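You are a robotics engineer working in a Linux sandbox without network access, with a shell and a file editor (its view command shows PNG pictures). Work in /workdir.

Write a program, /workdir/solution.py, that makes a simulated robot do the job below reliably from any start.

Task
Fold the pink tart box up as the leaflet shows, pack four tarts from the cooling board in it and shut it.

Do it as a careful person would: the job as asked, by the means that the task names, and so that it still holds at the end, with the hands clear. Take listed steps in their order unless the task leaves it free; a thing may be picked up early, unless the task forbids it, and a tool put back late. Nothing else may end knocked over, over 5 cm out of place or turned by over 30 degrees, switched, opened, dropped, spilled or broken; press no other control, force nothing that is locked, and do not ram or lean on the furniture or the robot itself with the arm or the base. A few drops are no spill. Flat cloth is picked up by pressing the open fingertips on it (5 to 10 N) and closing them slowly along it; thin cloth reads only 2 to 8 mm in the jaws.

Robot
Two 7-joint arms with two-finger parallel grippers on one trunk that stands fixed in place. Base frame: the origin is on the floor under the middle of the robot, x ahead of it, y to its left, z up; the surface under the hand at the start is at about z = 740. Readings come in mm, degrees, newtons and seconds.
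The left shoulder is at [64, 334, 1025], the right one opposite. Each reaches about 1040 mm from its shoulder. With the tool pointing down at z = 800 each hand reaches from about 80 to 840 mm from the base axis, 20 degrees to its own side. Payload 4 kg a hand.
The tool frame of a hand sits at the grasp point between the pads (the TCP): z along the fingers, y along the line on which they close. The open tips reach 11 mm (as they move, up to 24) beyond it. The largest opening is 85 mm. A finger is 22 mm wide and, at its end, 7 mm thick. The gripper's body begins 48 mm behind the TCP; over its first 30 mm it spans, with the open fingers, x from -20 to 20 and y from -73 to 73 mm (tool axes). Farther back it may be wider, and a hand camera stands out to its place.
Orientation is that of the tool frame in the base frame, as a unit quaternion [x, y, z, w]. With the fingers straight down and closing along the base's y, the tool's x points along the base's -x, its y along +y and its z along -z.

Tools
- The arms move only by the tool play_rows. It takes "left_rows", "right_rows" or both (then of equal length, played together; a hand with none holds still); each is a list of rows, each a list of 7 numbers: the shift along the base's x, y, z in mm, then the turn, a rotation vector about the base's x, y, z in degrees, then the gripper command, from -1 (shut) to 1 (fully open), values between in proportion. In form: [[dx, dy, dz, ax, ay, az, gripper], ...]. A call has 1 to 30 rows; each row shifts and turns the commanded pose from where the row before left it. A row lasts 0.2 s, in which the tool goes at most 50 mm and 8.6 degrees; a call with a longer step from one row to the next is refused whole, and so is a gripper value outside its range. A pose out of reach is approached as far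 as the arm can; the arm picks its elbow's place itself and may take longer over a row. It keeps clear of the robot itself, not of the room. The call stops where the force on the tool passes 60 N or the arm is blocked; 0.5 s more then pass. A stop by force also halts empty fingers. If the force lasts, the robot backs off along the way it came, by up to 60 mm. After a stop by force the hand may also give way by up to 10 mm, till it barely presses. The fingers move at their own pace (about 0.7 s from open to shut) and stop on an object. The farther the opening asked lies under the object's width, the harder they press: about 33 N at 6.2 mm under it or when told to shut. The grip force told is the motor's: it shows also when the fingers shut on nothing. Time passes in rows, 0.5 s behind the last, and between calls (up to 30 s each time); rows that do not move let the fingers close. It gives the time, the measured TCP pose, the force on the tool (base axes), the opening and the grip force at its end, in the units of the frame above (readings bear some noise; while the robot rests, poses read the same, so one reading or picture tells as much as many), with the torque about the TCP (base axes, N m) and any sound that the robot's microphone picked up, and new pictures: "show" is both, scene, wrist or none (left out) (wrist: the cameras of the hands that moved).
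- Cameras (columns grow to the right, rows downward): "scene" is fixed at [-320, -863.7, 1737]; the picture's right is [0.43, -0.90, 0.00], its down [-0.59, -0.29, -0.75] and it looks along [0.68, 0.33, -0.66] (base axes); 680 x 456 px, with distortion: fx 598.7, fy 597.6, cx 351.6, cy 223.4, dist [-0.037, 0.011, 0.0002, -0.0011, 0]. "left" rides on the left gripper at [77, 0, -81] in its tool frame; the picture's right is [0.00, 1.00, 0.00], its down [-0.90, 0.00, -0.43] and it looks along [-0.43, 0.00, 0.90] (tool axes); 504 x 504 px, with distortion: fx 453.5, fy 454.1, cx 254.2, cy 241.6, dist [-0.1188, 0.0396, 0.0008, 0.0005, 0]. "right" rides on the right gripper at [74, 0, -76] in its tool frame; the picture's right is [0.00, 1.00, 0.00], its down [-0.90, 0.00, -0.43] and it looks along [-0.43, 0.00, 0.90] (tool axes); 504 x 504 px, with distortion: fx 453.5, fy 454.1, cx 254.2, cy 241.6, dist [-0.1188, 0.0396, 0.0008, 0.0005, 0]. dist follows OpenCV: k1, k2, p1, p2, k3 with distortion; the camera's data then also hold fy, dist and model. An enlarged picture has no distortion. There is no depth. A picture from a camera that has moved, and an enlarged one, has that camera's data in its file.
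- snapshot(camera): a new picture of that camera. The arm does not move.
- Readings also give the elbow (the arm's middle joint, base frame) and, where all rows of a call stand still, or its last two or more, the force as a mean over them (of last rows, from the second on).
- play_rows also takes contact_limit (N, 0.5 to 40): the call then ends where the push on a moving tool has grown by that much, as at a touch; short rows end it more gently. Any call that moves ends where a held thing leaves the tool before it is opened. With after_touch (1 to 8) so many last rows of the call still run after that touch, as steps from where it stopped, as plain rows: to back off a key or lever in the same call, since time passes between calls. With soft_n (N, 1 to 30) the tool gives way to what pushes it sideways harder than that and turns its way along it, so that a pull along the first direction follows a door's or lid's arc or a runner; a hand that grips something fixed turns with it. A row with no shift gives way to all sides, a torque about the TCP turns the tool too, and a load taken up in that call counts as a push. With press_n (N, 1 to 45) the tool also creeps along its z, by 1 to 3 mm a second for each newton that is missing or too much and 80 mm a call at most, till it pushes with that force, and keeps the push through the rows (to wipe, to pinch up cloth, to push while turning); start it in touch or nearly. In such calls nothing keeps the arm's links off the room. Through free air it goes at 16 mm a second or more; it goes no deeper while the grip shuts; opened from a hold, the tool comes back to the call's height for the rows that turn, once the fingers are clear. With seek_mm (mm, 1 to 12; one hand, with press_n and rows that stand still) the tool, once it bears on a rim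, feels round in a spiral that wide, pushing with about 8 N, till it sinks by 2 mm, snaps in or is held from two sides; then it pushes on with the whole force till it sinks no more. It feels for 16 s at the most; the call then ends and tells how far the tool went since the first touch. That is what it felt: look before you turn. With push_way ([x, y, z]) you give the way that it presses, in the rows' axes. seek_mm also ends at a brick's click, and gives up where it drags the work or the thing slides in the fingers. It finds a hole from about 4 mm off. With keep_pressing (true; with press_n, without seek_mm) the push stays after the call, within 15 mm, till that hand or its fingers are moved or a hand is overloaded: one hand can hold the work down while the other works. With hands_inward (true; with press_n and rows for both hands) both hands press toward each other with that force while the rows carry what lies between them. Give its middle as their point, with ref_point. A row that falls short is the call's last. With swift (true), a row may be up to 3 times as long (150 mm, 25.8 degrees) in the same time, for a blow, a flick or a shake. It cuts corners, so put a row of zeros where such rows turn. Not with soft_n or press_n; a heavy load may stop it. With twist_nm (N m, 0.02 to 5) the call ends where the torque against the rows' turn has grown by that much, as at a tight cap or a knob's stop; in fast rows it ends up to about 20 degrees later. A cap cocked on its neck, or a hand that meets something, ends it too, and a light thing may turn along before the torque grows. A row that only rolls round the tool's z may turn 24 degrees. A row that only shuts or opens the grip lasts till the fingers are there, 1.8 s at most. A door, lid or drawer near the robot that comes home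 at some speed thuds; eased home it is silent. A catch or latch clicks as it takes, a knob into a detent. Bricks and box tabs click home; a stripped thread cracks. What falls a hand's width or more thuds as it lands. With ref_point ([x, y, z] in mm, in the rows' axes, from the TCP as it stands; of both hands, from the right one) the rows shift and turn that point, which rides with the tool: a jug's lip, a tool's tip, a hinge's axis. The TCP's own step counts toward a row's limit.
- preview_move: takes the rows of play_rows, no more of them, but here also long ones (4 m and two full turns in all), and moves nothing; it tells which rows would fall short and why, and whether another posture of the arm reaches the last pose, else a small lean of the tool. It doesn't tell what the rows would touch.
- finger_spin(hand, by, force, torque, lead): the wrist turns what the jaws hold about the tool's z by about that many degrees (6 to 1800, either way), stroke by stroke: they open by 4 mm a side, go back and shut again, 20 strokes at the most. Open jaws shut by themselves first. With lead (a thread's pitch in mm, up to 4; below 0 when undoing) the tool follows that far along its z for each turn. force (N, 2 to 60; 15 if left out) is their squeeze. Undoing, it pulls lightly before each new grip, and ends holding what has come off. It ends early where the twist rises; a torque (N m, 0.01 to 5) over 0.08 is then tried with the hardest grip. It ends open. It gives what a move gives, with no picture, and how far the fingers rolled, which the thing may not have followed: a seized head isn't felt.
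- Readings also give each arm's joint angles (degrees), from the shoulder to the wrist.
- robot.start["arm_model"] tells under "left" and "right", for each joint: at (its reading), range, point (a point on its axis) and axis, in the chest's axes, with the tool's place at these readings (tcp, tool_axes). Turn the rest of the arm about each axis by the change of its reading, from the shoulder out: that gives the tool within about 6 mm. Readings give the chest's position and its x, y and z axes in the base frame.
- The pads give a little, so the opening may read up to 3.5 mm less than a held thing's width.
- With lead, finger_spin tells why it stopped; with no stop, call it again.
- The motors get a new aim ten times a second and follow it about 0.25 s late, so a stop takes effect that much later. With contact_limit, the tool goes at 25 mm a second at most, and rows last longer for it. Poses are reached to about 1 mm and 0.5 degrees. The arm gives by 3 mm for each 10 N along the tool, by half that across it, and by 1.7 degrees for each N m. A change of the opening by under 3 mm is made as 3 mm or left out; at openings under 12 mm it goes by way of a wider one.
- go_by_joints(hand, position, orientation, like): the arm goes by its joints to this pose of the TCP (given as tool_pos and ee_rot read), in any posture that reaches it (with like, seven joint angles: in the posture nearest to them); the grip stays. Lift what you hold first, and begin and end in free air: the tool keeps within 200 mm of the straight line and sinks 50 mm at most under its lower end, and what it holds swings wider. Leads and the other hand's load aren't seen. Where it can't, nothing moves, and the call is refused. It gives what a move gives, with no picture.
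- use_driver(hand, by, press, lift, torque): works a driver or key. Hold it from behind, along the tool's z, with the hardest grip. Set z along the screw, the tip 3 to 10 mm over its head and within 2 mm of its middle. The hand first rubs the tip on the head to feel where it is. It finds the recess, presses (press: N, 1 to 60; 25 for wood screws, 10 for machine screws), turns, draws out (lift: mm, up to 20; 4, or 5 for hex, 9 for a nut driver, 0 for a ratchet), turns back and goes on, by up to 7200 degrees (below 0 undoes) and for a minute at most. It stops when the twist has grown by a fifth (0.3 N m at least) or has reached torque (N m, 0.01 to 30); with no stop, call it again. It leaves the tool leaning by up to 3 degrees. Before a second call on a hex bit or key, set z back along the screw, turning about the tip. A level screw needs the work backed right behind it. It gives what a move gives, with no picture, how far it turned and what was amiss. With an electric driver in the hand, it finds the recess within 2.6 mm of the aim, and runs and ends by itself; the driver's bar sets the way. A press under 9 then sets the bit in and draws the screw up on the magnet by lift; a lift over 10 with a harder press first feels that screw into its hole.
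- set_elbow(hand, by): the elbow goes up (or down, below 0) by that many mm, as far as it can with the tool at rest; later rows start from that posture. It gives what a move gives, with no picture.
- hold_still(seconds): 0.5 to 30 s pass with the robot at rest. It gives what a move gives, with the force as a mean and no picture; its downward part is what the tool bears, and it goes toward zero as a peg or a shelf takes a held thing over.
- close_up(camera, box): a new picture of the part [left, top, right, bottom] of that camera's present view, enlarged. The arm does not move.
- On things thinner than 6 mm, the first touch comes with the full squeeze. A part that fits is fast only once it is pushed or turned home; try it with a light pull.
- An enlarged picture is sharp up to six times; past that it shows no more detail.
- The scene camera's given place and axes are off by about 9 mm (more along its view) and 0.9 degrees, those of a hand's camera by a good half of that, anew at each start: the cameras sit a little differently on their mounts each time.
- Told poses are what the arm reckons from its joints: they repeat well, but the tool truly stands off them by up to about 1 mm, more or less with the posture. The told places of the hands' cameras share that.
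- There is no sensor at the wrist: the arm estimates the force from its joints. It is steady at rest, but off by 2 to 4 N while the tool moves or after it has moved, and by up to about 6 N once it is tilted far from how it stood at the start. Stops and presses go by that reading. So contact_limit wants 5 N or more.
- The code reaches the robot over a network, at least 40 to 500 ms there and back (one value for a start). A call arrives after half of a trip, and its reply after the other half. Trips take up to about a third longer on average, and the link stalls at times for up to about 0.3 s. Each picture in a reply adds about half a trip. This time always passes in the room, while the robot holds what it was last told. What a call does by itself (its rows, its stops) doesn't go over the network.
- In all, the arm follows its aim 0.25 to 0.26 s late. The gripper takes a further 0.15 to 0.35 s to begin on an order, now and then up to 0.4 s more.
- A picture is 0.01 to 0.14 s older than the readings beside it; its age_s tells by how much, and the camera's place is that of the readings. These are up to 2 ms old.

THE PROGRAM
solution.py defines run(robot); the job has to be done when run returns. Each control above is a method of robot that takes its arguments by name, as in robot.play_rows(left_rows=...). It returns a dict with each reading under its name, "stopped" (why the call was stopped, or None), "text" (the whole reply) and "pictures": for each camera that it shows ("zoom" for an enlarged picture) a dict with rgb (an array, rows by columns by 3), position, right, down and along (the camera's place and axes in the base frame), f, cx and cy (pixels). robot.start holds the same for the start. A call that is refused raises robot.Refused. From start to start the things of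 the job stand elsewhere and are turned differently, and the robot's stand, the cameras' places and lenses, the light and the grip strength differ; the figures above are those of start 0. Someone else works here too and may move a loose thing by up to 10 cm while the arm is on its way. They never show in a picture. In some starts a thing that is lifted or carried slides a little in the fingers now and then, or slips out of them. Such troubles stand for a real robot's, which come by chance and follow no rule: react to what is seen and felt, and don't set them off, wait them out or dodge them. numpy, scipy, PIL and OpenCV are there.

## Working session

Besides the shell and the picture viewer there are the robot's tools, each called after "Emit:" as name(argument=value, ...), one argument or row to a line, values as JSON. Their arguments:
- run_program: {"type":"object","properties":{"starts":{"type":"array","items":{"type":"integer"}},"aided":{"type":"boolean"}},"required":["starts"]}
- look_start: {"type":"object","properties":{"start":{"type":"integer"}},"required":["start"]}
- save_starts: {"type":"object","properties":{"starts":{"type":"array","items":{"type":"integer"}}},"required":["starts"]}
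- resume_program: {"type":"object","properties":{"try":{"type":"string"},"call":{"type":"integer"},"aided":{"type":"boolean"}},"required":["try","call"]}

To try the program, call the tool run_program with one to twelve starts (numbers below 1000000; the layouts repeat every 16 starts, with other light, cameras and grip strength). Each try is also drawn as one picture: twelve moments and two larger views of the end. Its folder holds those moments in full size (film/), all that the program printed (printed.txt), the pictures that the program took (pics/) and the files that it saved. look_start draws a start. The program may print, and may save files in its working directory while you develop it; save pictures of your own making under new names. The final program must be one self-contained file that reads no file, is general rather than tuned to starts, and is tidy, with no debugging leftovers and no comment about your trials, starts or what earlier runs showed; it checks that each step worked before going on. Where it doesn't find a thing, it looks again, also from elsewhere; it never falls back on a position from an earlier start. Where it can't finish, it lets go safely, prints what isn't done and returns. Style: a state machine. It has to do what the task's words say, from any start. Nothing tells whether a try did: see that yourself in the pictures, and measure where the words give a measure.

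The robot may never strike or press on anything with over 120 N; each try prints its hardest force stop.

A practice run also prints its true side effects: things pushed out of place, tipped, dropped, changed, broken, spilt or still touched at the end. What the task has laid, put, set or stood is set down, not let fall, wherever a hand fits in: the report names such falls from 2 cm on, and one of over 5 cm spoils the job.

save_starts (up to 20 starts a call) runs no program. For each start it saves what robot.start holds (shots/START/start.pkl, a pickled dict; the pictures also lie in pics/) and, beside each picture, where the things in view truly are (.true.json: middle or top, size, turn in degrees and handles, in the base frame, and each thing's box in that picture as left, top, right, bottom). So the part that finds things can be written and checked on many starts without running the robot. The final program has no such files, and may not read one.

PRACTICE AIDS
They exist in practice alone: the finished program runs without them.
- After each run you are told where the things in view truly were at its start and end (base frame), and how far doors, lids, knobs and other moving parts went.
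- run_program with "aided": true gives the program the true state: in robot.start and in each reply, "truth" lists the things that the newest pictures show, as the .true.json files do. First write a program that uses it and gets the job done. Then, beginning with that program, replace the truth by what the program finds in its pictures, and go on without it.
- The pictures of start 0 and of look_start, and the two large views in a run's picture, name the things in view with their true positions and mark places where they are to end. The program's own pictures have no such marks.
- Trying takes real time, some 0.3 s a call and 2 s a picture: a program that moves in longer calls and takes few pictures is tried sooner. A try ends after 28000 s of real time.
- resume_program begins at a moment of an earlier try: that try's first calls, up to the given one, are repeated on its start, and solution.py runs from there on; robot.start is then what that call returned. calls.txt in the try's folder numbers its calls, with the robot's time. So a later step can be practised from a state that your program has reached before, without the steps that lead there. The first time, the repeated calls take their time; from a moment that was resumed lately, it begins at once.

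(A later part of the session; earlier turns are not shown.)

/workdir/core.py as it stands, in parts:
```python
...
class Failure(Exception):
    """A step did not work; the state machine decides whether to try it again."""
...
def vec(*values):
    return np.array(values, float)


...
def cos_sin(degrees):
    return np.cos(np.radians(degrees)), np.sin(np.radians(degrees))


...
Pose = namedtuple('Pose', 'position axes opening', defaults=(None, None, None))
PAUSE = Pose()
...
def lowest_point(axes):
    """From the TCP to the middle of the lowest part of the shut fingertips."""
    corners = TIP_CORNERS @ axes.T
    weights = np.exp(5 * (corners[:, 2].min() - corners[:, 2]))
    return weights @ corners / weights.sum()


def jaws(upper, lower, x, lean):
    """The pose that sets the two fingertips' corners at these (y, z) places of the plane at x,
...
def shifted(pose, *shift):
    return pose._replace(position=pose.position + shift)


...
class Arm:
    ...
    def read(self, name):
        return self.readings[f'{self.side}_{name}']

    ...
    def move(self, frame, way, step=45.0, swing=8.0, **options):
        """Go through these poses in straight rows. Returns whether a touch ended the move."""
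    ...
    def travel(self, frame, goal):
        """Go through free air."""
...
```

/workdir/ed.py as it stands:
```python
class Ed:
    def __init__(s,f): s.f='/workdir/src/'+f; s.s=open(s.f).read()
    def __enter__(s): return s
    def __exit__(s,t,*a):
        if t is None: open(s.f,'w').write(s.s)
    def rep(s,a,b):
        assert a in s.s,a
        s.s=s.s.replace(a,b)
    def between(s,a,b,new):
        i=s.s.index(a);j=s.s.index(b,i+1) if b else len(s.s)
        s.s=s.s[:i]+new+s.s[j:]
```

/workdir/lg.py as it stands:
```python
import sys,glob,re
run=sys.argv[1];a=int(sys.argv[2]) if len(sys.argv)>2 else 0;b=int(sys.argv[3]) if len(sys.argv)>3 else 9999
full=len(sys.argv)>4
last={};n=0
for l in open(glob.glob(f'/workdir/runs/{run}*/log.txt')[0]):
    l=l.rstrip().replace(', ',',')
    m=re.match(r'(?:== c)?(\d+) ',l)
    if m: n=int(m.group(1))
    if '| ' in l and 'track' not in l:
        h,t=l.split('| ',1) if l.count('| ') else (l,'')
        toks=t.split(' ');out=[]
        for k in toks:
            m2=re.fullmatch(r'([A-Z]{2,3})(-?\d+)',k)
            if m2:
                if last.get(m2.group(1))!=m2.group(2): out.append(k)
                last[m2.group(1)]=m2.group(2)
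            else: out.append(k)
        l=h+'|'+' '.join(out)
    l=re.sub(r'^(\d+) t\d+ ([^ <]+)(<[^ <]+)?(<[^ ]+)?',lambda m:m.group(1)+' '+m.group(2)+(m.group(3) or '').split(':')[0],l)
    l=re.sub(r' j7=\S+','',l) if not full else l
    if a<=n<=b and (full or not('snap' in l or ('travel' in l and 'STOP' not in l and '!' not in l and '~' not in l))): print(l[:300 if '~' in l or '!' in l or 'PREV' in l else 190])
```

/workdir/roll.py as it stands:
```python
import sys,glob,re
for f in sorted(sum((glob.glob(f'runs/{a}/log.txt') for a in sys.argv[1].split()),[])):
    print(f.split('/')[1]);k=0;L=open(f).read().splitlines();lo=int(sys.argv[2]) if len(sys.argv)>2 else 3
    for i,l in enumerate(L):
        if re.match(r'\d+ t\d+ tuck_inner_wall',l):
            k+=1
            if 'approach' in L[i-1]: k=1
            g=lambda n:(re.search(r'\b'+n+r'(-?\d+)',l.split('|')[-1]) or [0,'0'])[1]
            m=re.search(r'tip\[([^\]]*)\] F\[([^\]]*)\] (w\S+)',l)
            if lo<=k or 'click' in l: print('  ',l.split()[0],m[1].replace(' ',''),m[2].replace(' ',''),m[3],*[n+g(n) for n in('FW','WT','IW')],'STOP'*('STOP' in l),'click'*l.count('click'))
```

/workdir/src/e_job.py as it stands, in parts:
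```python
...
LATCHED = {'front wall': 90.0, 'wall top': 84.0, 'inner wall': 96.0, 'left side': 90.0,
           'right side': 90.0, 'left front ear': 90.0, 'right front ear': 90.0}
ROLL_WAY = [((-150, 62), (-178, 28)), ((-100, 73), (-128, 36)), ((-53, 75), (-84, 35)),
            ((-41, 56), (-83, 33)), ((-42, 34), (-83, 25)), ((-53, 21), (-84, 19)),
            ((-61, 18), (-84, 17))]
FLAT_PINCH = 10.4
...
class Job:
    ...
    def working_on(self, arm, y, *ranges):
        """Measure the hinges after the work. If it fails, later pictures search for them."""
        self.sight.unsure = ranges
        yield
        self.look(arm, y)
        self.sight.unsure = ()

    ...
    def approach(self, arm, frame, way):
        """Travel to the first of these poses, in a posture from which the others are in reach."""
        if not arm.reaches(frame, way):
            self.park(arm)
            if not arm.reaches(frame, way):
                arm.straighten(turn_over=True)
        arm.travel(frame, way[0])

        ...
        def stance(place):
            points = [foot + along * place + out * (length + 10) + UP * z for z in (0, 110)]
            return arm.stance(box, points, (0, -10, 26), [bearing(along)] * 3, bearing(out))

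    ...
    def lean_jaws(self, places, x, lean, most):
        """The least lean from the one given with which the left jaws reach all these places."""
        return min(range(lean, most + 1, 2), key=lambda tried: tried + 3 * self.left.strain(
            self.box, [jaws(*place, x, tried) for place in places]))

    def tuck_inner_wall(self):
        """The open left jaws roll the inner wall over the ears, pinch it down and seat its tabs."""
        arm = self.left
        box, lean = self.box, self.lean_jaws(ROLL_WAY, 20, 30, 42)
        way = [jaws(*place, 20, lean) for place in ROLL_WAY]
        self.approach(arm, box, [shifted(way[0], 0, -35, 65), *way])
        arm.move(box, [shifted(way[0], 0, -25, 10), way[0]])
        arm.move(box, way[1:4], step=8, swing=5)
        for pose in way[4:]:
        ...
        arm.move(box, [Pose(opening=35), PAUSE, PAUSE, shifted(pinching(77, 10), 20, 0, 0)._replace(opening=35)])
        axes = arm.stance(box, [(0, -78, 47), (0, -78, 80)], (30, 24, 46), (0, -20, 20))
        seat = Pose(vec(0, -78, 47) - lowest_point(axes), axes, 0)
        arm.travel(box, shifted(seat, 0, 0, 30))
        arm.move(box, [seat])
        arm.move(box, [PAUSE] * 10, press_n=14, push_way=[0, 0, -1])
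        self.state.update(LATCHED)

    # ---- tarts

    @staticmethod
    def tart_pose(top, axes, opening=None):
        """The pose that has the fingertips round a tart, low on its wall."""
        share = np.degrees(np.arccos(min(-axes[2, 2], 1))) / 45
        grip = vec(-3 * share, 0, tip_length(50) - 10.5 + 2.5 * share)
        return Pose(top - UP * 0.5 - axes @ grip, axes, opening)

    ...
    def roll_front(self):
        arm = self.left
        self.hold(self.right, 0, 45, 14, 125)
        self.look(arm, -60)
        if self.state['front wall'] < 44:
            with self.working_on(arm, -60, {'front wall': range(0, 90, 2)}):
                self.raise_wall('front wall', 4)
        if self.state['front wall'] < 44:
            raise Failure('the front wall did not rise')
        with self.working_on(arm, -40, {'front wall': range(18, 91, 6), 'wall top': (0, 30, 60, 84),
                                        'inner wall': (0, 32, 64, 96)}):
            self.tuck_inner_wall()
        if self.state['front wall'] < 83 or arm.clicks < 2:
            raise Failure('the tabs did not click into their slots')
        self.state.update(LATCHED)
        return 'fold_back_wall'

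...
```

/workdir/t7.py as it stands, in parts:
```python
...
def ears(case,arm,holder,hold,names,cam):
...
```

Emit:
resume_program(
  try="066_start22",
  call=148,
  aided=true,
)

```text
start 22: the program ran to its end; ended at 394 s after 47 calls; force stops 0; side effects: tart box is still touched; picture: runs/068_start22/film.png
truly, at the start (base frame, mm): pink tart box middle [612.0, -343.0, 741.0], turned 134.0 degrees; tart middle [917.0, -282.0, 759.0], turned -81.0 degrees; pink tart box inside top [610.0, -344.0, 743.0], turned 134.0 degrees; tart middle [882.0, -207.0, 759.0], turned -118.0 degrees; tart middle [953.0, -357.0, 759.0], turned -44.0 degrees; tart middle [846.0, -132.0, 759.0], turned -155.0 degrees; pink tart box right back ear middle [470.0, -344.0, 741.0], turned to 0.0 degrees (shut 90.0, open 0.0); pink tart box back wall middle [537.0, -415.0, 741.0], turned to -0.0 degrees (shut 90.0, open 0.0); pink tart box right lid wing middle [403.0, -421.0, 741.0], turned to 0.0 degrees (shut 90.0, open 0.0); pink tart box lid middle [467.0, -483.0, 741.0], turned to 0.0 degrees (shut 90.0, open 0.0); pink tart box right side middle [543.0, -272.0, 741.0], turned to 0.0 degrees (shut 90.0, open 0.0); pink tart box left back ear middle [606.0, -484.0, 741.0], turned to 0.0 degrees (shut 90.0, open 0.0); pink tart box left lid wing middle [526.0, -548.0, 741.0], turned to 0.0 degrees (shut 90.0, open 0.0); pink tart box lid flap middle [399.0, -547.0, 741.0], turned to 0.0 degrees (shut 90.0, open 0.0); pink tart box left side middle [680.0, -413.0, 741.0], turned to 0.0 degrees (shut 90.0, open 0.0); pink tart box front wall middle [686.0, -271.0, 741.0], turned to -0.0 degrees (shut 90.0, open 0.0)
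truly, at the end (base frame, mm): pink tart box middle [557.0, -283.0, 741.0], turned 131.0 degrees; tart middle [917.0, -282.0, 759.0], turned -81.0 degrees; pink tart box inside top [556.0, -284.0, 743.0], turned 131.0 degrees; tart middle [882.0, -207.0, 759.0], turned -118.0 degrees; tart middle [953.0, -357.0, 759.0], turned -44.0 degrees; tart middle [846.0, -132.0, 759.0], turned -155.0 degrees; pink tart box right back ear middle [464.0, -295.0, 763.0], turned to 89.4 degrees (shut 90.0, open 0.0); pink tart box back wall middle [479.0, -351.0, 742.0], turned to 0.4 degrees (shut 90.0, open 0.0); pink tart box left back ear middle [533.0, -373.0, 763.0], turned to 92.7 degrees (shut 90.0, open 0.0); pink tart box right side middle [507.0, -225.0, 763.0], turned to 90.4 degrees (shut 90.0, open 0.0); pink tart box left side middle [607.0, -340.0, 763.0], turned to 90.6 degrees (shut 90.0, open 0.0); pink tart box inner wall middle [614.0, -234.0, 764.0], turned to 96.5 degrees (shut 90.0, open 0.0); pink tart box wall top middle [616.0, -231.0, 785.0], turned to 82.5 degrees (shut 90.0, open 0.0); pink tart box front wall middle [619.0, -229.0, 763.0], turned to 89.4 degrees (shut 90.0, open 0.0); pink tart box lid middle [406.0, -415.0, 742.0], turned to -0.4 degrees (shut 90.0, open 0.0); pink tart box right lid wing middle [345.0, -350.0, 742.0], turned to -0.0 degrees (shut 90.0, open 0.0)
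truly, parts that move: pink tart box right back ear turns from 90 (shut) to 0 (open) degrees: 0 at the start, -57.3 to 156.2 on the way, 89.4 at the end; pink tart box back wall turns from 90 (shut) to 0 (open) degrees: -0 at the start, -0 to 0.4 on the way, 0.4 at the end; pink tart box right lid wing turns from 90 (shut) to 0 (open) degrees: 0 at the start, 0 to 0 on the way, -0 at the end; pink tart box lid turns from 90 (shut) to 0 (open) degrees: 0 at the start, -0.4 to 0 on the way, -0.4 at the end; pink tart box right side turns from 90 (shut) to 0 (open) degrees: 0 at the start, 0 to 154.4 on the way, 90.4 at the end; pink tart box left back ear turns from 90 (shut) to 0 (open) degrees: 0 at the start, -66.2 to 159.8 on the way, 92.7 at the end; pink tart box left lid wing turns from 90 (shut) to 0 (open) degrees: 0 at the start, 0 to 0 on the way, 0 at the end; pink tart box lid flap turns from 90 (shut) to 0 (open) degrees: 0 at the start, 0 to 0 on the way, 0 at the end
resumed (np.float64(0.30000000000001137), '066_start22', 148)
end c195 t394 real 68s err[-0.3, 0.7, 0.4] -0.2  | FW89 WT82 IW96 LS91 LBE93 LFE90 RS90 RBE89 RFE90
```

```bash
cd /workdir && python roll.py '068_start22'
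```

```text
068_start22
   175 9.1,-64.4,40.0 1.9,-2.4,1.7 w43.2g1.1 FW91 WT90 IW12  
   176 8.5,-68.2,32.7 2.7,0.3,4.2 w31.4g0.9 FW91 WT98 IW26  
   177 8.2,-71.2,29.6 2.6,0.4,3.4 w25.3g4.1 FW91 WT98 IW42  
   178 8.4,-74.6,29.1 -1.2,-0.7,-0.1 w18.2g27.7 FW90 WT97 IW59  
   179 8.6,-77.2,29.8 1.3,-0.9,0.2 w16.0g21.0 FW88 WT88 IW74  
   180 8.5,-78.0,30.3 0.5,1.2,1.3 w14.4g17.2 FW88 WT81 IW86  
   181 8.4,-77.8,30.9 1.3,-0.1,4.4 w14.4g16.6 FW88 WT81 IW86  
   182 8.4,-77.8,31.3 2.5,-1.3,4.8 w14.4g17.5 FW88 WT80 IW86  
   183 8.9,-76.1,31.2 3.1,1.4,0.2 w18.9g2.8 FW87 WT77 IW79  
   184 8.7,-75.7,18.6 2.9,0.4,5.1 w18.9g2.7 FW88 WT83 IW81  
   185 8.4,-80.0,19.0 1.6,-0.0,5.3 w9.3g25.4 FW90 WT72 IW108  
   186 8.1,-78.7,18.6 2.1,2.9,3.9 w12.5g27.7 FW90 WT70 IW108  
   187 8.6,-79.6,18.2 1.0,-0.1,4.0 w9.3g25.6 FW90 WT71 IW109  
   188 8.5,-79.6,18.3 0.5,-0.4,-2.0 w13.1g0.1 FW90 WT75 IW104  
   189 31.0,-79.2,84.2 0.6,-0.9,-1.3 w35.2g0.0 FW90 WT76 IW103  
   191 -10.2,-77.9,53.0 1.8,2.0,-2.3 w0.0g20.9 FW89 WT82 IW96  clickclick
   192 -10.1,-77.2,51.4 9.2,2.0,13.4 w0.0g18.0 FW89 WT82 IW96  
```

```bash
cd /workdir && python - <<'E'
from ed import Ed
with Ed('e_job.py') as e:
    e.between("""    def tuck_inner_wall(self):""","""    # ---- tarts""","""    def roll_inner_wall(self, lean):
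        \"\"\"The open left jaws raise the front wall and roll the inner wall over the ears.\"\"\"
        arm, box = self.left, self.box
        way = [jaws(*place, 20, lean) for place in ROLL_WAY]
        self.approach(arm, box, [shifted(way[0], 0, -35, 65), *way])
        arm.move(box, [shifted(way[0], 0, -25, 10), way[0]])
        arm.move(box, way[1:4], step=8, swing=5)
        for pose in way[4:]:
            arm.move(box, [pose, PAUSE, PAUSE], step=6, swing=5)

    def pinch_inner_wall(self, lean):
        \"\"\"Pinch the inner wall flat against the ears. Its tabs rub on the base, so the jaws rock
        to ease them along and then take a new, lower bite.\"\"\"
        arm, box = self.left, self.box

        def pinching(z, gap, rock=0, opening=0):
            return jaws(vec(-84, z) + vec(*cos_sin(rock)) * gap, (-84, z), 20, lean)._replace(opening=opening)

        arm.move(box, [pinching(20, 18)] + [PAUSE] * 3)
        for z in (20, 7, 7, 7):
            for gap, rock in ((17, 6), (13, 10), (10, 0)):
                arm.move(box, [pinching(z, gap, rock)] + [PAUSE] * 3, step=3, swing=2)
            gap = max(arm.read('width'), 10)
            arm.move(box, [Pose(opening=gap + 5)] + [PAUSE] * 3)
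            arm.move(box, [pinching(7, gap, 0, gap + 5), PAUSE], step=5)
            arm.move(box, [pinching(7, 10)] + [PAUSE] * 6)
            if arm.read('width') < FLAT_PINCH:
                break
        arm.move(box, [Pose(opening=13)] + [PAUSE] * 3)
        arm.move(box, [Pose(opening=35), PAUSE, PAUSE, shifted(pinching(7, 10, 0, 35), 20, 0, 70)])

    def seat_tabs(self):
        arm, box = self.left, self.box
        axes = arm.stance(box, [(0, -78, 47), (0, -78, 80)], (30, 24, 46), (0, -20, 20))
        seat = Pose(vec(0, -78, 47) - lowest_point(axes), axes, 0)
        arm.travel(box, shifted(seat, 0, 0, 30))
        arm.move(box, [seat])
        arm.move(box, [PAUSE] * 10, press_n=14, push_way=[0, 0, -1])

""")
    e.rep("""            self.tuck_inner_wall()
""","""            lean = self.lean_jaws(ROLL_WAY, 20, 30, 42)
            self.roll_inner_wall(lean)
            self.pinch_inner_wall(lean)
            self.seat_tabs()
            self.state.update(LATCHED)
""")
E
sed -i "s/t\\\\d+ tuck_inner_wall/t\\\\d+ (roll_inner|pinch_inner|seat_tabs)/" roll.py; grep -n "re.match" roll.py; sed -n '/def seat_tabs/,/def tart_pose/p' src/e_job.py; python dry.py | grep -i "roll"
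```

```text
5:        if re.match(r'\d+ t\d+ (roll_inner|pinch_inner|seat_tabs)',l):
    def seat_tabs(self):
        arm, box = self.left, self.box
        axes = arm.stance(box, [(0, -78, 47), (0, -78, 80)], (30, 24, 46), (0, -20, 20))
        seat = Pose(vec(0, -78, 47) - lowest_point(axes), axes, 0)
        arm.travel(box, shifted(seat, 0, 0, 30))
        arm.move(box, [seat])
        arm.move(box, [PAUSE] * 10, press_n=14, push_way=[0, 0, -1])

    # ---- tarts

    @staticmethod
    def tart_pose(top, axes, opening=None):
   roll_front/hold l span 357..693 hands 35 column 175 j6 52 card 65 plate 162 link 124
   roll_front/raise_wall:front wall l span 261..363 hands 96 column 487 j6 51 card 69 plate 192 link 363
   roll_front/working_on l span 261..408 hands 30 column 429 j6 51 card 58 plate 240 link 250
```

Emit:
resume_program(
  try="066_start30",
  call=159,
  aided=true,
)

```text
start 30: the program ran to its end; ended at 430 s after 50 calls; force stops 0; side effects: tart box is still touched; picture: runs/069_start30/film.png
truly, at the start (base frame, mm): pink tart box middle [633.0, -370.0, 741.0], turned 139.0 degrees; tart middle [720.0, -148.0, 759.0], turned 171.0 degrees; pink tart box inside top [632.0, -371.0, 743.0], turned 139.0 degrees; tart middle [936.0, -274.0, 759.0], turned 60.0 degrees; tart middle [792.0, -190.0, 759.0], turned 134.0 degrees; tart middle [864.0, -232.0, 759.0], turned 97.0 degrees; pink tart box right lid wing middle [432.0, -465.0, 741.0], turned to 0.0 degrees (shut 90.0, open 0.0); pink tart box right back ear middle [492.0, -383.0, 741.0], turned to 0.0 degrees (shut 90.0, open 0.0); pink tart box lid middle [500.0, -522.0, 741.0], turned to 0.0 degrees (shut 90.0, open 0.0); pink tart box back wall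 middle [565.0, -448.0, 741.0], turned to -0.0 degrees (shut 90.0, open 0.0); pink tart box lid flap middle [439.0, -592.0, 741.0], turned to 0.0 degrees (shut 90.0, open 0.0); pink tart box right side middle [559.0, -305.0, 741.0], turned to 0.0 degrees (shut 90.0, open 0.0); juice strainer middle [711.0, 187.0, 753.0], turned -45.0 degrees; juice cup middle [647.0, 251.0, 758.0], turned -45.0 degrees; pink tart box left lid wing middle [565.0, -582.0, 741.0], turned to 0.0 degrees (shut 90.0, open 0.0); pink tart box left back ear middle [639.0, -512.0, 741.0], turned to 0.0 degrees (shut 90.0, open 0.0)
truly, at the end (base frame, mm): pink tart box middle [500.0, -272.0, 741.0], turned 131.0 degrees; tart middle [720.0, -148.0, 759.0], turned 171.0 degrees; pink tart box inside top [499.0, -273.0, 743.0], turned 131.0 degrees; tart middle [936.0, -274.0, 759.0], turned 60.0 degrees; tart middle [792.0, -190.0, 759.0], turned 134.0 degrees; tart middle [864.0, -232.0, 759.0], turned 97.0 degrees; pink tart box right back ear middle [407.0, -284.0, 763.0], turned to 90.4 degrees (shut 90.0, open 0.0); pink tart box back wall middle [422.0, -340.0, 742.0], turned to 0.4 degrees (shut 90.0, open 0.0); pink tart box left back ear middle [476.0, -362.0, 763.0], turned to 92.1 degrees (shut 90.0, open 0.0); pink tart box right side middle [450.0, -214.0, 763.0], turned to 90.4 degrees (shut 90.0, open 0.0); pink tart box left side middle [550.0, -329.0, 763.0], turned to 90.5 degrees (shut 90.0, open 0.0); pink tart box inner wall middle [556.0, -222.0, 764.0], turned to 96.3 degrees (shut 90.0, open 0.0); pink tart box wall top middle [559.0, -220.0, 785.0], turned to 82.7 degrees (shut 90.0, open 0.0); pink tart box front wall middle [562.0, -218.0, 763.0], turned to 89.4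 degrees (shut 90.0, open 0.0); pink tart box lid middle [349.0, -404.0, 742.0], turned to -0.4 degrees (shut 90.0, open 0.0); pink tart box right lid wing middle [288.0, -339.0, 742.0], turned to -0.0 degrees (shut 90.0, open 0.0)
truly, parts that move: pink tart box right lid wing turns from 90 (shut) to 0 (open) degrees: 0 at the start, 0 to 0 on the way, -0 at the end; pink tart box right back ear turns from 90 (shut) to 0 (open) degrees: 0 at the start, -62 to 156.3 on the way, 90.4 at the end; pink tart box lid turns from 90 (shut) to 0 (open) degrees: 0 at the start, -0.4 to 0 on the way, -0.4 at the end; pink tart box back wall turns from 90 (shut) to 0 (open) degrees: -0 at the start, -0 to 0.4 on the way, 0.4 at the end; pink tart box lid flap turns from 90 (shut) to 0 (open) degrees: 0 at the start, 0 to 0 on the way, 0 at the end; pink tart box right side turns from 90 (shut) to 0 (open) degrees: 0 at the start, 0 to 155.5 on the way, 90.4 at the end; pink tart box left lid wing turns from 90 (shut) to 0 (open) degrees: 0 at the start, 0 to 0 on the way, -0 at the end; pink tart box left back ear turns from 90 (shut) to 0 (open) degrees: 0 at the start, -64.9 to 158.8 on the way, 92.1 at the end
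resumed (np.float64(0.4000000000000341), '066_start30', 159)
end c209 t430 real 73s err[-0.5, -1.5, 0.7] -0.1  | FW89 WT83 IW96 LS90 LBE92 LFE90 RS90 RBE90 RFE90
```

Emit:
resume_program(
  try="066_start42",
  call=175,
  aided=true,
)

```text
start 42: the program ran to its end; ended at 448 s after 46 calls; force stops 0; side effects: tart box is still touched; picture: runs/070_start42/film.png
truly, at the start (base frame, mm): pink tart box middle [564.0, -453.0, 741.0], turned 141.0 degrees; tart middle [765.0, -262.0, 759.0], turned 71.0 degrees; pink tart box inside top [563.0, -454.0, 743.0], turned 141.0 degrees; tart middle [719.0, -193.0, 759.0], turned 108.0 degrees; tart middle [674.0, -124.0, 759.0], turned 145.0 degrees; tart middle [811.0, -331.0, 759.0], turned 34.0 degrees; pink tart box back wall middle [499.0, -533.0, 741.0], turned to -0.0 degrees (shut 90.0, open 0.0); pink tart box right back ear middle [424.0, -471.0, 741.0], turned to 0.0 degrees (shut 90.0, open 0.0); pink tart box right side middle [488.0, -391.0, 741.0], turned to 0.0 degrees (shut 90.0, open 0.0); pink tart box lid middle [438.0, -610.0, 741.0], turned to 0.0 degrees (shut 90.0, open 0.0); pink tart box left back ear middle [576.0, -594.0, 741.0], turned to 0.0 degrees (shut 90.0, open 0.0); pink tart box right lid wing middle [367.0, -556.0, 741.0], turned to 0.0 degrees (shut 90.0, open 0.0); pink tart box left side middle [641.0, -514.0, 741.0], turned to 0.0 degrees (shut 90.0, open 0.0); pink tart box front wall middle [629.0, -372.0, 741.0], turned to -0.0 degrees (shut 90.0, open 0.0); pink tart box left lid wing middle [505.0, -667.0, 741.0], turned to 0.0 degrees (shut 90.0, open 0.0); pink tart box right front ear middle [554.0, -309.0, 741.0], turned to -0.0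 degrees (shut 90.0, open 0.0)
truly, at the end (base frame, mm): pink tart box middle [495.0, -276.0, 741.0], turned 131.0 degrees; tart middle [765.0, -262.0, 759.0], turned 71.0 degrees; pink tart box inside top [494.0, -277.0, 743.0], turned 131.0 degrees; tart middle [719.0, -193.0, 759.0], turned 108.0 degrees; tart middle [674.0, -124.0, 759.0], turned 145.0 degrees; tart middle [811.0, -331.0, 759.0], turned 34.0 degrees; pink tart box right back ear middle [402.0, -287.0, 763.0], turned to 90.6 degrees (shut 90.0, open 0.0); pink tart box back wall middle [417.0, -343.0, 741.0], turned to 0.4 degrees (shut 90.0, open 0.0); pink tart box left back ear middle [470.0, -366.0, 763.0], turned to 92.3 degrees (shut 90.0, open 0.0); pink tart box right side middle [445.0, -218.0, 763.0], turned to 90.5 degrees (shut 90.0, open 0.0); pink tart box left side middle [545.0, -334.0, 763.0], turned to 90.6 degrees (shut 90.0, open 0.0); pink tart box inner wall middle [552.0, -227.0, 764.0], turned to 95.7 degrees (shut 90.0, open 0.0); pink tart box wall top middle [554.0, -225.0, 785.0], turned to 83.3 degrees (shut 90.0, open 0.0); pink tart box front wall middle [557.0, -223.0, 763.0], turned to 89.4 degrees (shut 90.0, open 0.0); pink tart box lid middle [342.0, -407.0, 742.0], turned to -0.4 degrees (shut 90.0, open 0.0); pink tart box right lid wing middle [282.0, -342.0, 742.0], turned to -0.0 degrees (shut 90.0, open 0.0)
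truly, parts that move: pink tart box back wall turns from 90 (shut) to 0 (open) degrees: -0 at the start, -0 to 0.4 on the way, 0.4 at the end; pink tart box right back ear turns from 90 (shut) to 0 (open) degrees: 0 at the start, -67.2 to 157.5 on the way, 90.6 at the end; pink tart box right side turns from 90 (shut) to 0 (open) degrees: 0 at the start, 0 to 157.6 on the way, 90.5 at the end; pink tart box lid turns from 90 (shut) to 0 (open) degrees: 0 at the start, -0.4 to 0 on the way, -0.4 at the end; pink tart box left back ear turns from 90 (shut) to 0 (open) degrees: 0 at the start, -68.5 to 159 on the way, 92.3 at the end; pink tart box right lid wing turns from 90 (shut) to 0 (open) degrees: 0 at the start, 0 to 0 on the way, -0 at the end; pink tart box left side turns from 90 (shut) to 0 (open) degrees: 0 at the start, -0.1 to 157.7 on the way, 90.6 at the end; pink tart box front wall turns from 90 (shut) to 0 (open) degrees: -0 at the start, -0 to 90.8 on the way, 89.4 at the end
resumed (np.float64(0.2999999999999545), '066_start42', 175)
end c221 t448 real 51s err[-1.5, -0.5, 1.2] 0.3  | FW89 WT83 IW96 LS91 LBE92 LFE90 RS90 RBE91 RFE90
```

```bash
cd /workdir; python roll.py '069_start* 070_start*'
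```

```text
069_start30
   186 8.8,-66.3,43.5 1.9,-4.8,11.0 w42.0g3.5 FW91 WT79 IW18  
   187 8.5,-69.5,34.1 0.7,-1.9,12.4 w33.2g2.7 FW91 WT98 IW26  
   188 8.5,-72.8,31.0 1.6,-1.5,10.0 w24.4g2.4 FW91 WT98 IW40  
   189 8.6,-76.5,30.4 -1.8,-3.3,7.7 w17.6g25.4 FW90 WT97 IW59  
   190 8.6,-77.8,31.3 -0.2,-1.0,4.8 w16.4g22.8 FW88 WT96 IW62  
   191 8.7,-78.3,32.0 2.2,-0.1,4.9 w15.9g20.9 FW88 WT96 IW62  
   192 8.4,-78.1,32.8 0.1,-0.1,6.1 w15.9g21.0 FW88 WT96 IW62  
   193 8.6,-76.2,35.3 -0.6,1.0,1.8 w21.2g0.9 FW88 WT92 IW49  
   194 9.1,-74.9,18.6 0.7,1.4,9.3 w22.4g3.3 FW88 WT97 IW61  
   195 9.2,-75.9,18.7 -0.6,3.0,8.5 w19.6g25.6 FW89 WT87 IW75  
   196 9.3,-78.9,19.4 1.3,-0.3,7.7 w14.4g26.8 FW89 WT74 IW97  
   197 9.0,-79.5,19.6 -0.1,3.0,7.2 w13.2g26.9 FW89 WT70 IW104  
   198 9.1,-81.0,18.5 1.5,-1.6,9.2 w9.2g26.9 FW90 WT72 IW108  
   199 9.3,-81.3,18.4 0.2,-1.4,2.8 w15.2g0.1 FW90 WT76 IW103  
   200 9.4,-81.3,18.2 0.2,-1.3,2.7 w15.2g0.0 FW90 WT77 IW102  
   201 9.8,-80.9,18.4 1.5,-0.7,3.1 w9.6g26.7 FW90 WT78 IW102  
   202 8.6,-80.8,18.6 0.1,0.9,0.2 w13.2g0.1 FW90 WT78 IW100  
   203 31.9,-78.5,83.8 -0.2,2.4,1.3 w35.2g0.0 FW90 WT78 IW100  
   205 -10.3,-78.2,52.4 -0.2,2.3,4.8 w0.0g19.2 FW89 WT83 IW96  clickclick
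   206 -10.4,-78.1,51.9 3.9,1.9,14.2 w0.0g17.4 FW89 WT83 IW96  
070_start42
   202 8.9,-66.0,44.1 2.6,-1.0,2.6 w41.5g1.8 FW91 WT84 IW12 STOP 
   203 8.1,-65.6,40.7 3.5,-3.5,6.7 w42.3g2.6 FW91 WT90 IW12  
   204 8.4,-68.3,29.9 1.7,-1.1,1.2 w31.9g2.1 FW91 WT98 IW32 STOP 
   205 10.2,-73.3,23.8 -0.9,1.0,3.0 w23.5g4.3 FW88 WT97 IW54 STOP 
   206 10.2,-75.2,23.8 -3.5,-0.2,-0.6 w20.0g24.1 FW88 WT96 IW62  
   207 10.3,-77.3,24.8 -2.3,0.1,-0.6 w16.5g16.7 FW88 WT83 IW82  
   208 10.6,-78.6,24.8 -0.1,1.6,-3.0 w14.5g23.8 FW89 WT76 IW93  
   209 10.6,-78.3,26.1 1.2,2.4,1.0 w13.6g23.9 FW89 WT74 IW97  
   210 10.5,-78.3,26.0 -0.1,2.1,2.0 w18.8g1.4 FW88 WT78 IW86  
   211 10.1,-75.9,14.9 0.6,3.6,4.1 w19.1g1.4 FW88 WT81 IW86  
   212 10.2,-80.3,15.3 1.8,0.6,5.5 w9.3g23.8 FW90 WT71 IW109  
   213 10.0,-80.8,15.6 1.0,0.4,0.6 w13.3g0.0 FW90 WT76 IW103  
   214 31.3,-78.4,84.3 1.3,0.2,-0.4 w35.1g0.1 FW90 WT77 IW102  
   216 -10.0,-78.7,53.2 0.4,0.6,1.5 w0.0g17.9 FW89 WT83 IW96  clickclick
   217 -10.2,-78.6,52.4 6.5,0.5,13.3 w0.0g14.1 FW89 WT83 IW96  
```

```bash
cd /workdir && python - <<'E'
from ed import Ed
with Ed('e_job.py') as e:
    e.rep("""((-53, 21), (-84, 19)),
            ((-61, 18), (-84, 17))]""","""((-53, 19), (-84, 18)),
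            ((-60, 11), (-84, 11))]""")
    e.rep("""        arm.move(box, [pinching(20, 18)] + [PAUSE] * 3)
        for z in (20, 7, 7, 7):""","""        arm.move(box, [pinching(16, 18)] + [PAUSE] * 3)
        for z in (16, 9, 9, 9):""")
    e.rep("""        with self.working_on(arm, -40, {'front wall': range(18, 91, 6), 'wall top': (0, 30, 60, 84),
                                        'inner wall': (0, 32, 64, 96)}):
""","""        curls = {'front wall': range(18, 91, 6), 'wall top': (0, 26, 54, 80), 'inner wall': range(-28, 101, 32)}
        with self.working_on(arm, -40, curls):
""")
    e.rep("""            raise Failure('the tabs did not click into their slots')""","""            self.sight.unsure = [curls]
            raise Failure('the tabs did not click into their slots')""")
E
grep -n "^==\|FAIL" runs/066_start34/log.txt | cut -c1-170 | sed -n 1,24p; python lg.py 066_start34 222 229 full | cut -c1-230
```

```text
1:== c0 t0 find_box err[645.0, 78.0, 0.0] -175.0   | 
5:== c3 t7 survey err[10.6, -6.8, 0.0] 1.0   | 
26:== c23 t46 place_box err[0.8, -0.6, 0.7] -0.1  edge 134,157 | 
65:== c56 t104 calibrate err[0.4, -0.5, 0.7] 0.4  edge 42,40 | 
79:== c69 t128 fold_right_side err[0.4, -1.0, 0.7] 0.5  edge 42,40 | 
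105:== c93 t171 fold_left_side err[0.0, -0.9, 0.7] -0.2  edge 46,42 | RS90 RBE-32 RFE-32
161:== c144 t265 fold_back_ears err[-0.5, -0.1, 0.7] 0.5  edge 47,31 | LS96 LBE-44 LFE-44 RS89 RBE-32 RFE-32
181:== c163 t319 fold_front_ears err[0.3, -0.7, 0.7] -0.0  edge 53,21 | LS83 LBE96 LFE-44 RS84 RBE92 RFE-32
188:FAILURE fold_front_ears the box has left its place at the edge
192:== c171 t334 place_box err[-0.2, -0.1, 0.7] -0.3  edge 51,20 | LS83 LBE96 LFE-44 RS84 RBE92 RFE-32
204:== c181 t351 fold_front_ears err[0.9, 0.2, 0.7] -0.4  edge 44,41 | LS83 LBE96 LFE-44 RS84 RBE92 RFE-32
234:== c209 t418 roll_front err[0.4, -0.4, 0.7] -0.2  edge 46,42 | LS89 LBE96 LFE87 RS86 RBE92 RFE84
255:FAILURE roll_front the finger could not get under the front wall
262:== c235 t466 roll_front err[1.9, 0.5, 0.7] 0.7  edge 44,41 | LS89 LBE96 LFE87 RS86 RBE92 RFE84
281:FAILURE roll_front the finger could not get under the front wall
288:== c259 t512 roll_front err[2.1, -0.5, 0.7] 0.4  edge 42,40 | LS89 LBE96 LFE87 RS86 RBE92 RFE84
334:== c303 t603 fold_back_wall err[-0.2, -0.4, 0.7] 0.3  edge 43,41 | FW89 WT82 IW97 LS91 LBE96 LFE90 RS90 RBE92 RFE90
360:== c327 t648 fold_lid err[0.1, -0.5, 0.7] -0.5 BW41/36 LID-11/0 edge 39,46 | FW89 WT82 IW97 BW36 LS91 LBE96 LFE90 RS90 RBE92 RFE90
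419:== c382 t744 fold_right_wing err[0.6, -1.3, 0.7] -0.3 BW7/0 LID-9/0 edge 45,47 | FW89 WT82 IW97 FL64 LS91 LBE96 LFE90 LW97 RS90 RBE92 RFE90
446:== c407 t789 raise_lid err[-0.3, -2.4, 0.7] 0.0 LID-5/0 FL69/64 edge 44,44 | FW89 WT82 IW97 BW2 FL64 LS91 LBE96 LFE90 LW97 RS90 RBE92 RFE90 RW96
470:== c429 t832 check_box err[-0.1, -1.7, 0.7] 0.1 BW46/40 LID-9/-1 FL67/64 edge 47,46 | FW89 WT82 IW97 BW40 FL64 LS91 LBE96 LFE90 LW97 RS90 RBE92 RFE90 RW95
476:== c433 t840 find_tart err[0.6, -0.3, 0.7] -0.0 BW43/40 LID-9/-1 FL67/64 edge 45,45 | FW89 WT82 IW97 BW40 FL64 LS91 LBE96 LFE90 LW97 RS90 RBE92 RFE90 RW95
481:== c437 t849 pick_tart err[0.6, -0.3, 0.7] -0.0 BW43/40 LID-9/-1 FL67/64 edge 45,45 | FW89 WT82 IW97 BW40 FL64 LS91 LBE96 LFE90 LW97 RS90 RBE92 RFE90 RW95
494:== c451 t870 place_tart err[0.6, -0.3, 0.7] -0.0 BW43/40 LID-9/-1 FL67/64 edge 45,45 | FW89 WT82 IW97 BW40 FL64 LS91 LBE96 LFE90 LW97 RS90 RBE92 RFE90 RW95
223 travel:761<approach L10 tip[112.7,-170.4,67.0] F[-1.1,-0.3,2.2] w0.0g27.1 j7=-62/63/-58/131/176/-8/-82,el481 |box[-0.1,-0.5] -0.3
224 raise_wall:1340<roll_front L3 tip[103.5,-165.8,-34.5] F[-0.6,-1.0,1.7] w0.0g26.6 j7=-57/78/-49/127/176/1/-70,el377 |box[-0.1,-0.5] -0.3
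225 touches:721<raise_wall L1 tip[69.6,-164.9,-33.8] F[-1.4,-1.0,3.0] w0.0g27.1 j7=-54/77/-49/121/173/-3/-70,el382 |box[-0.1,-0.5] -0.3 STOP stopped in row 1 (left hand): the force on the to
226 touches:721<raise_wall L1 tip[70.0,-165.1,-33.6] F[-0.8,-0.9,1.9] w0.0g26.9 j7=-54/77/-49/121/173/-3/-69,el383 |box[-0.1,-0.5] -0.3 STOP stopped in row 1 (left hand): the force on the to
227 touches:721<raise_wall L1 tip[69.6,-166.0,-33.8] F[-0.8,-0.1,1.1] w0.0g27.1 j7=-54/77/-49/121/172/-3/-69,el383 |box[-0.1,-0.5] -0.3 STOP stopped in row 1 (left hand): the force on the to
228 touches:721<raise_wall L1 tip[69.7,-165.6,-33.5] F[-1.0,-1.6,0.3] w0.0g27.2 j7=-54/77/-49/121/172/-3/-68,el384 |box[-0.1,-0.5] -0.3 STOP stopped in row 1 (left hand): the force on the to
229 touches:721<raise_wall L1 tip[69.7,-165.7,-33.5] F[-0.7,-1.3,1.8] w0.0g26.5 j7=-54/77/-49/121/171/-4/-68,el386 |box[-0.1,-0.5] -0.3 STOP stopped in row 1 (left hand): the force on the to
FAILURE roll_front the finger could not get under the front wall
```

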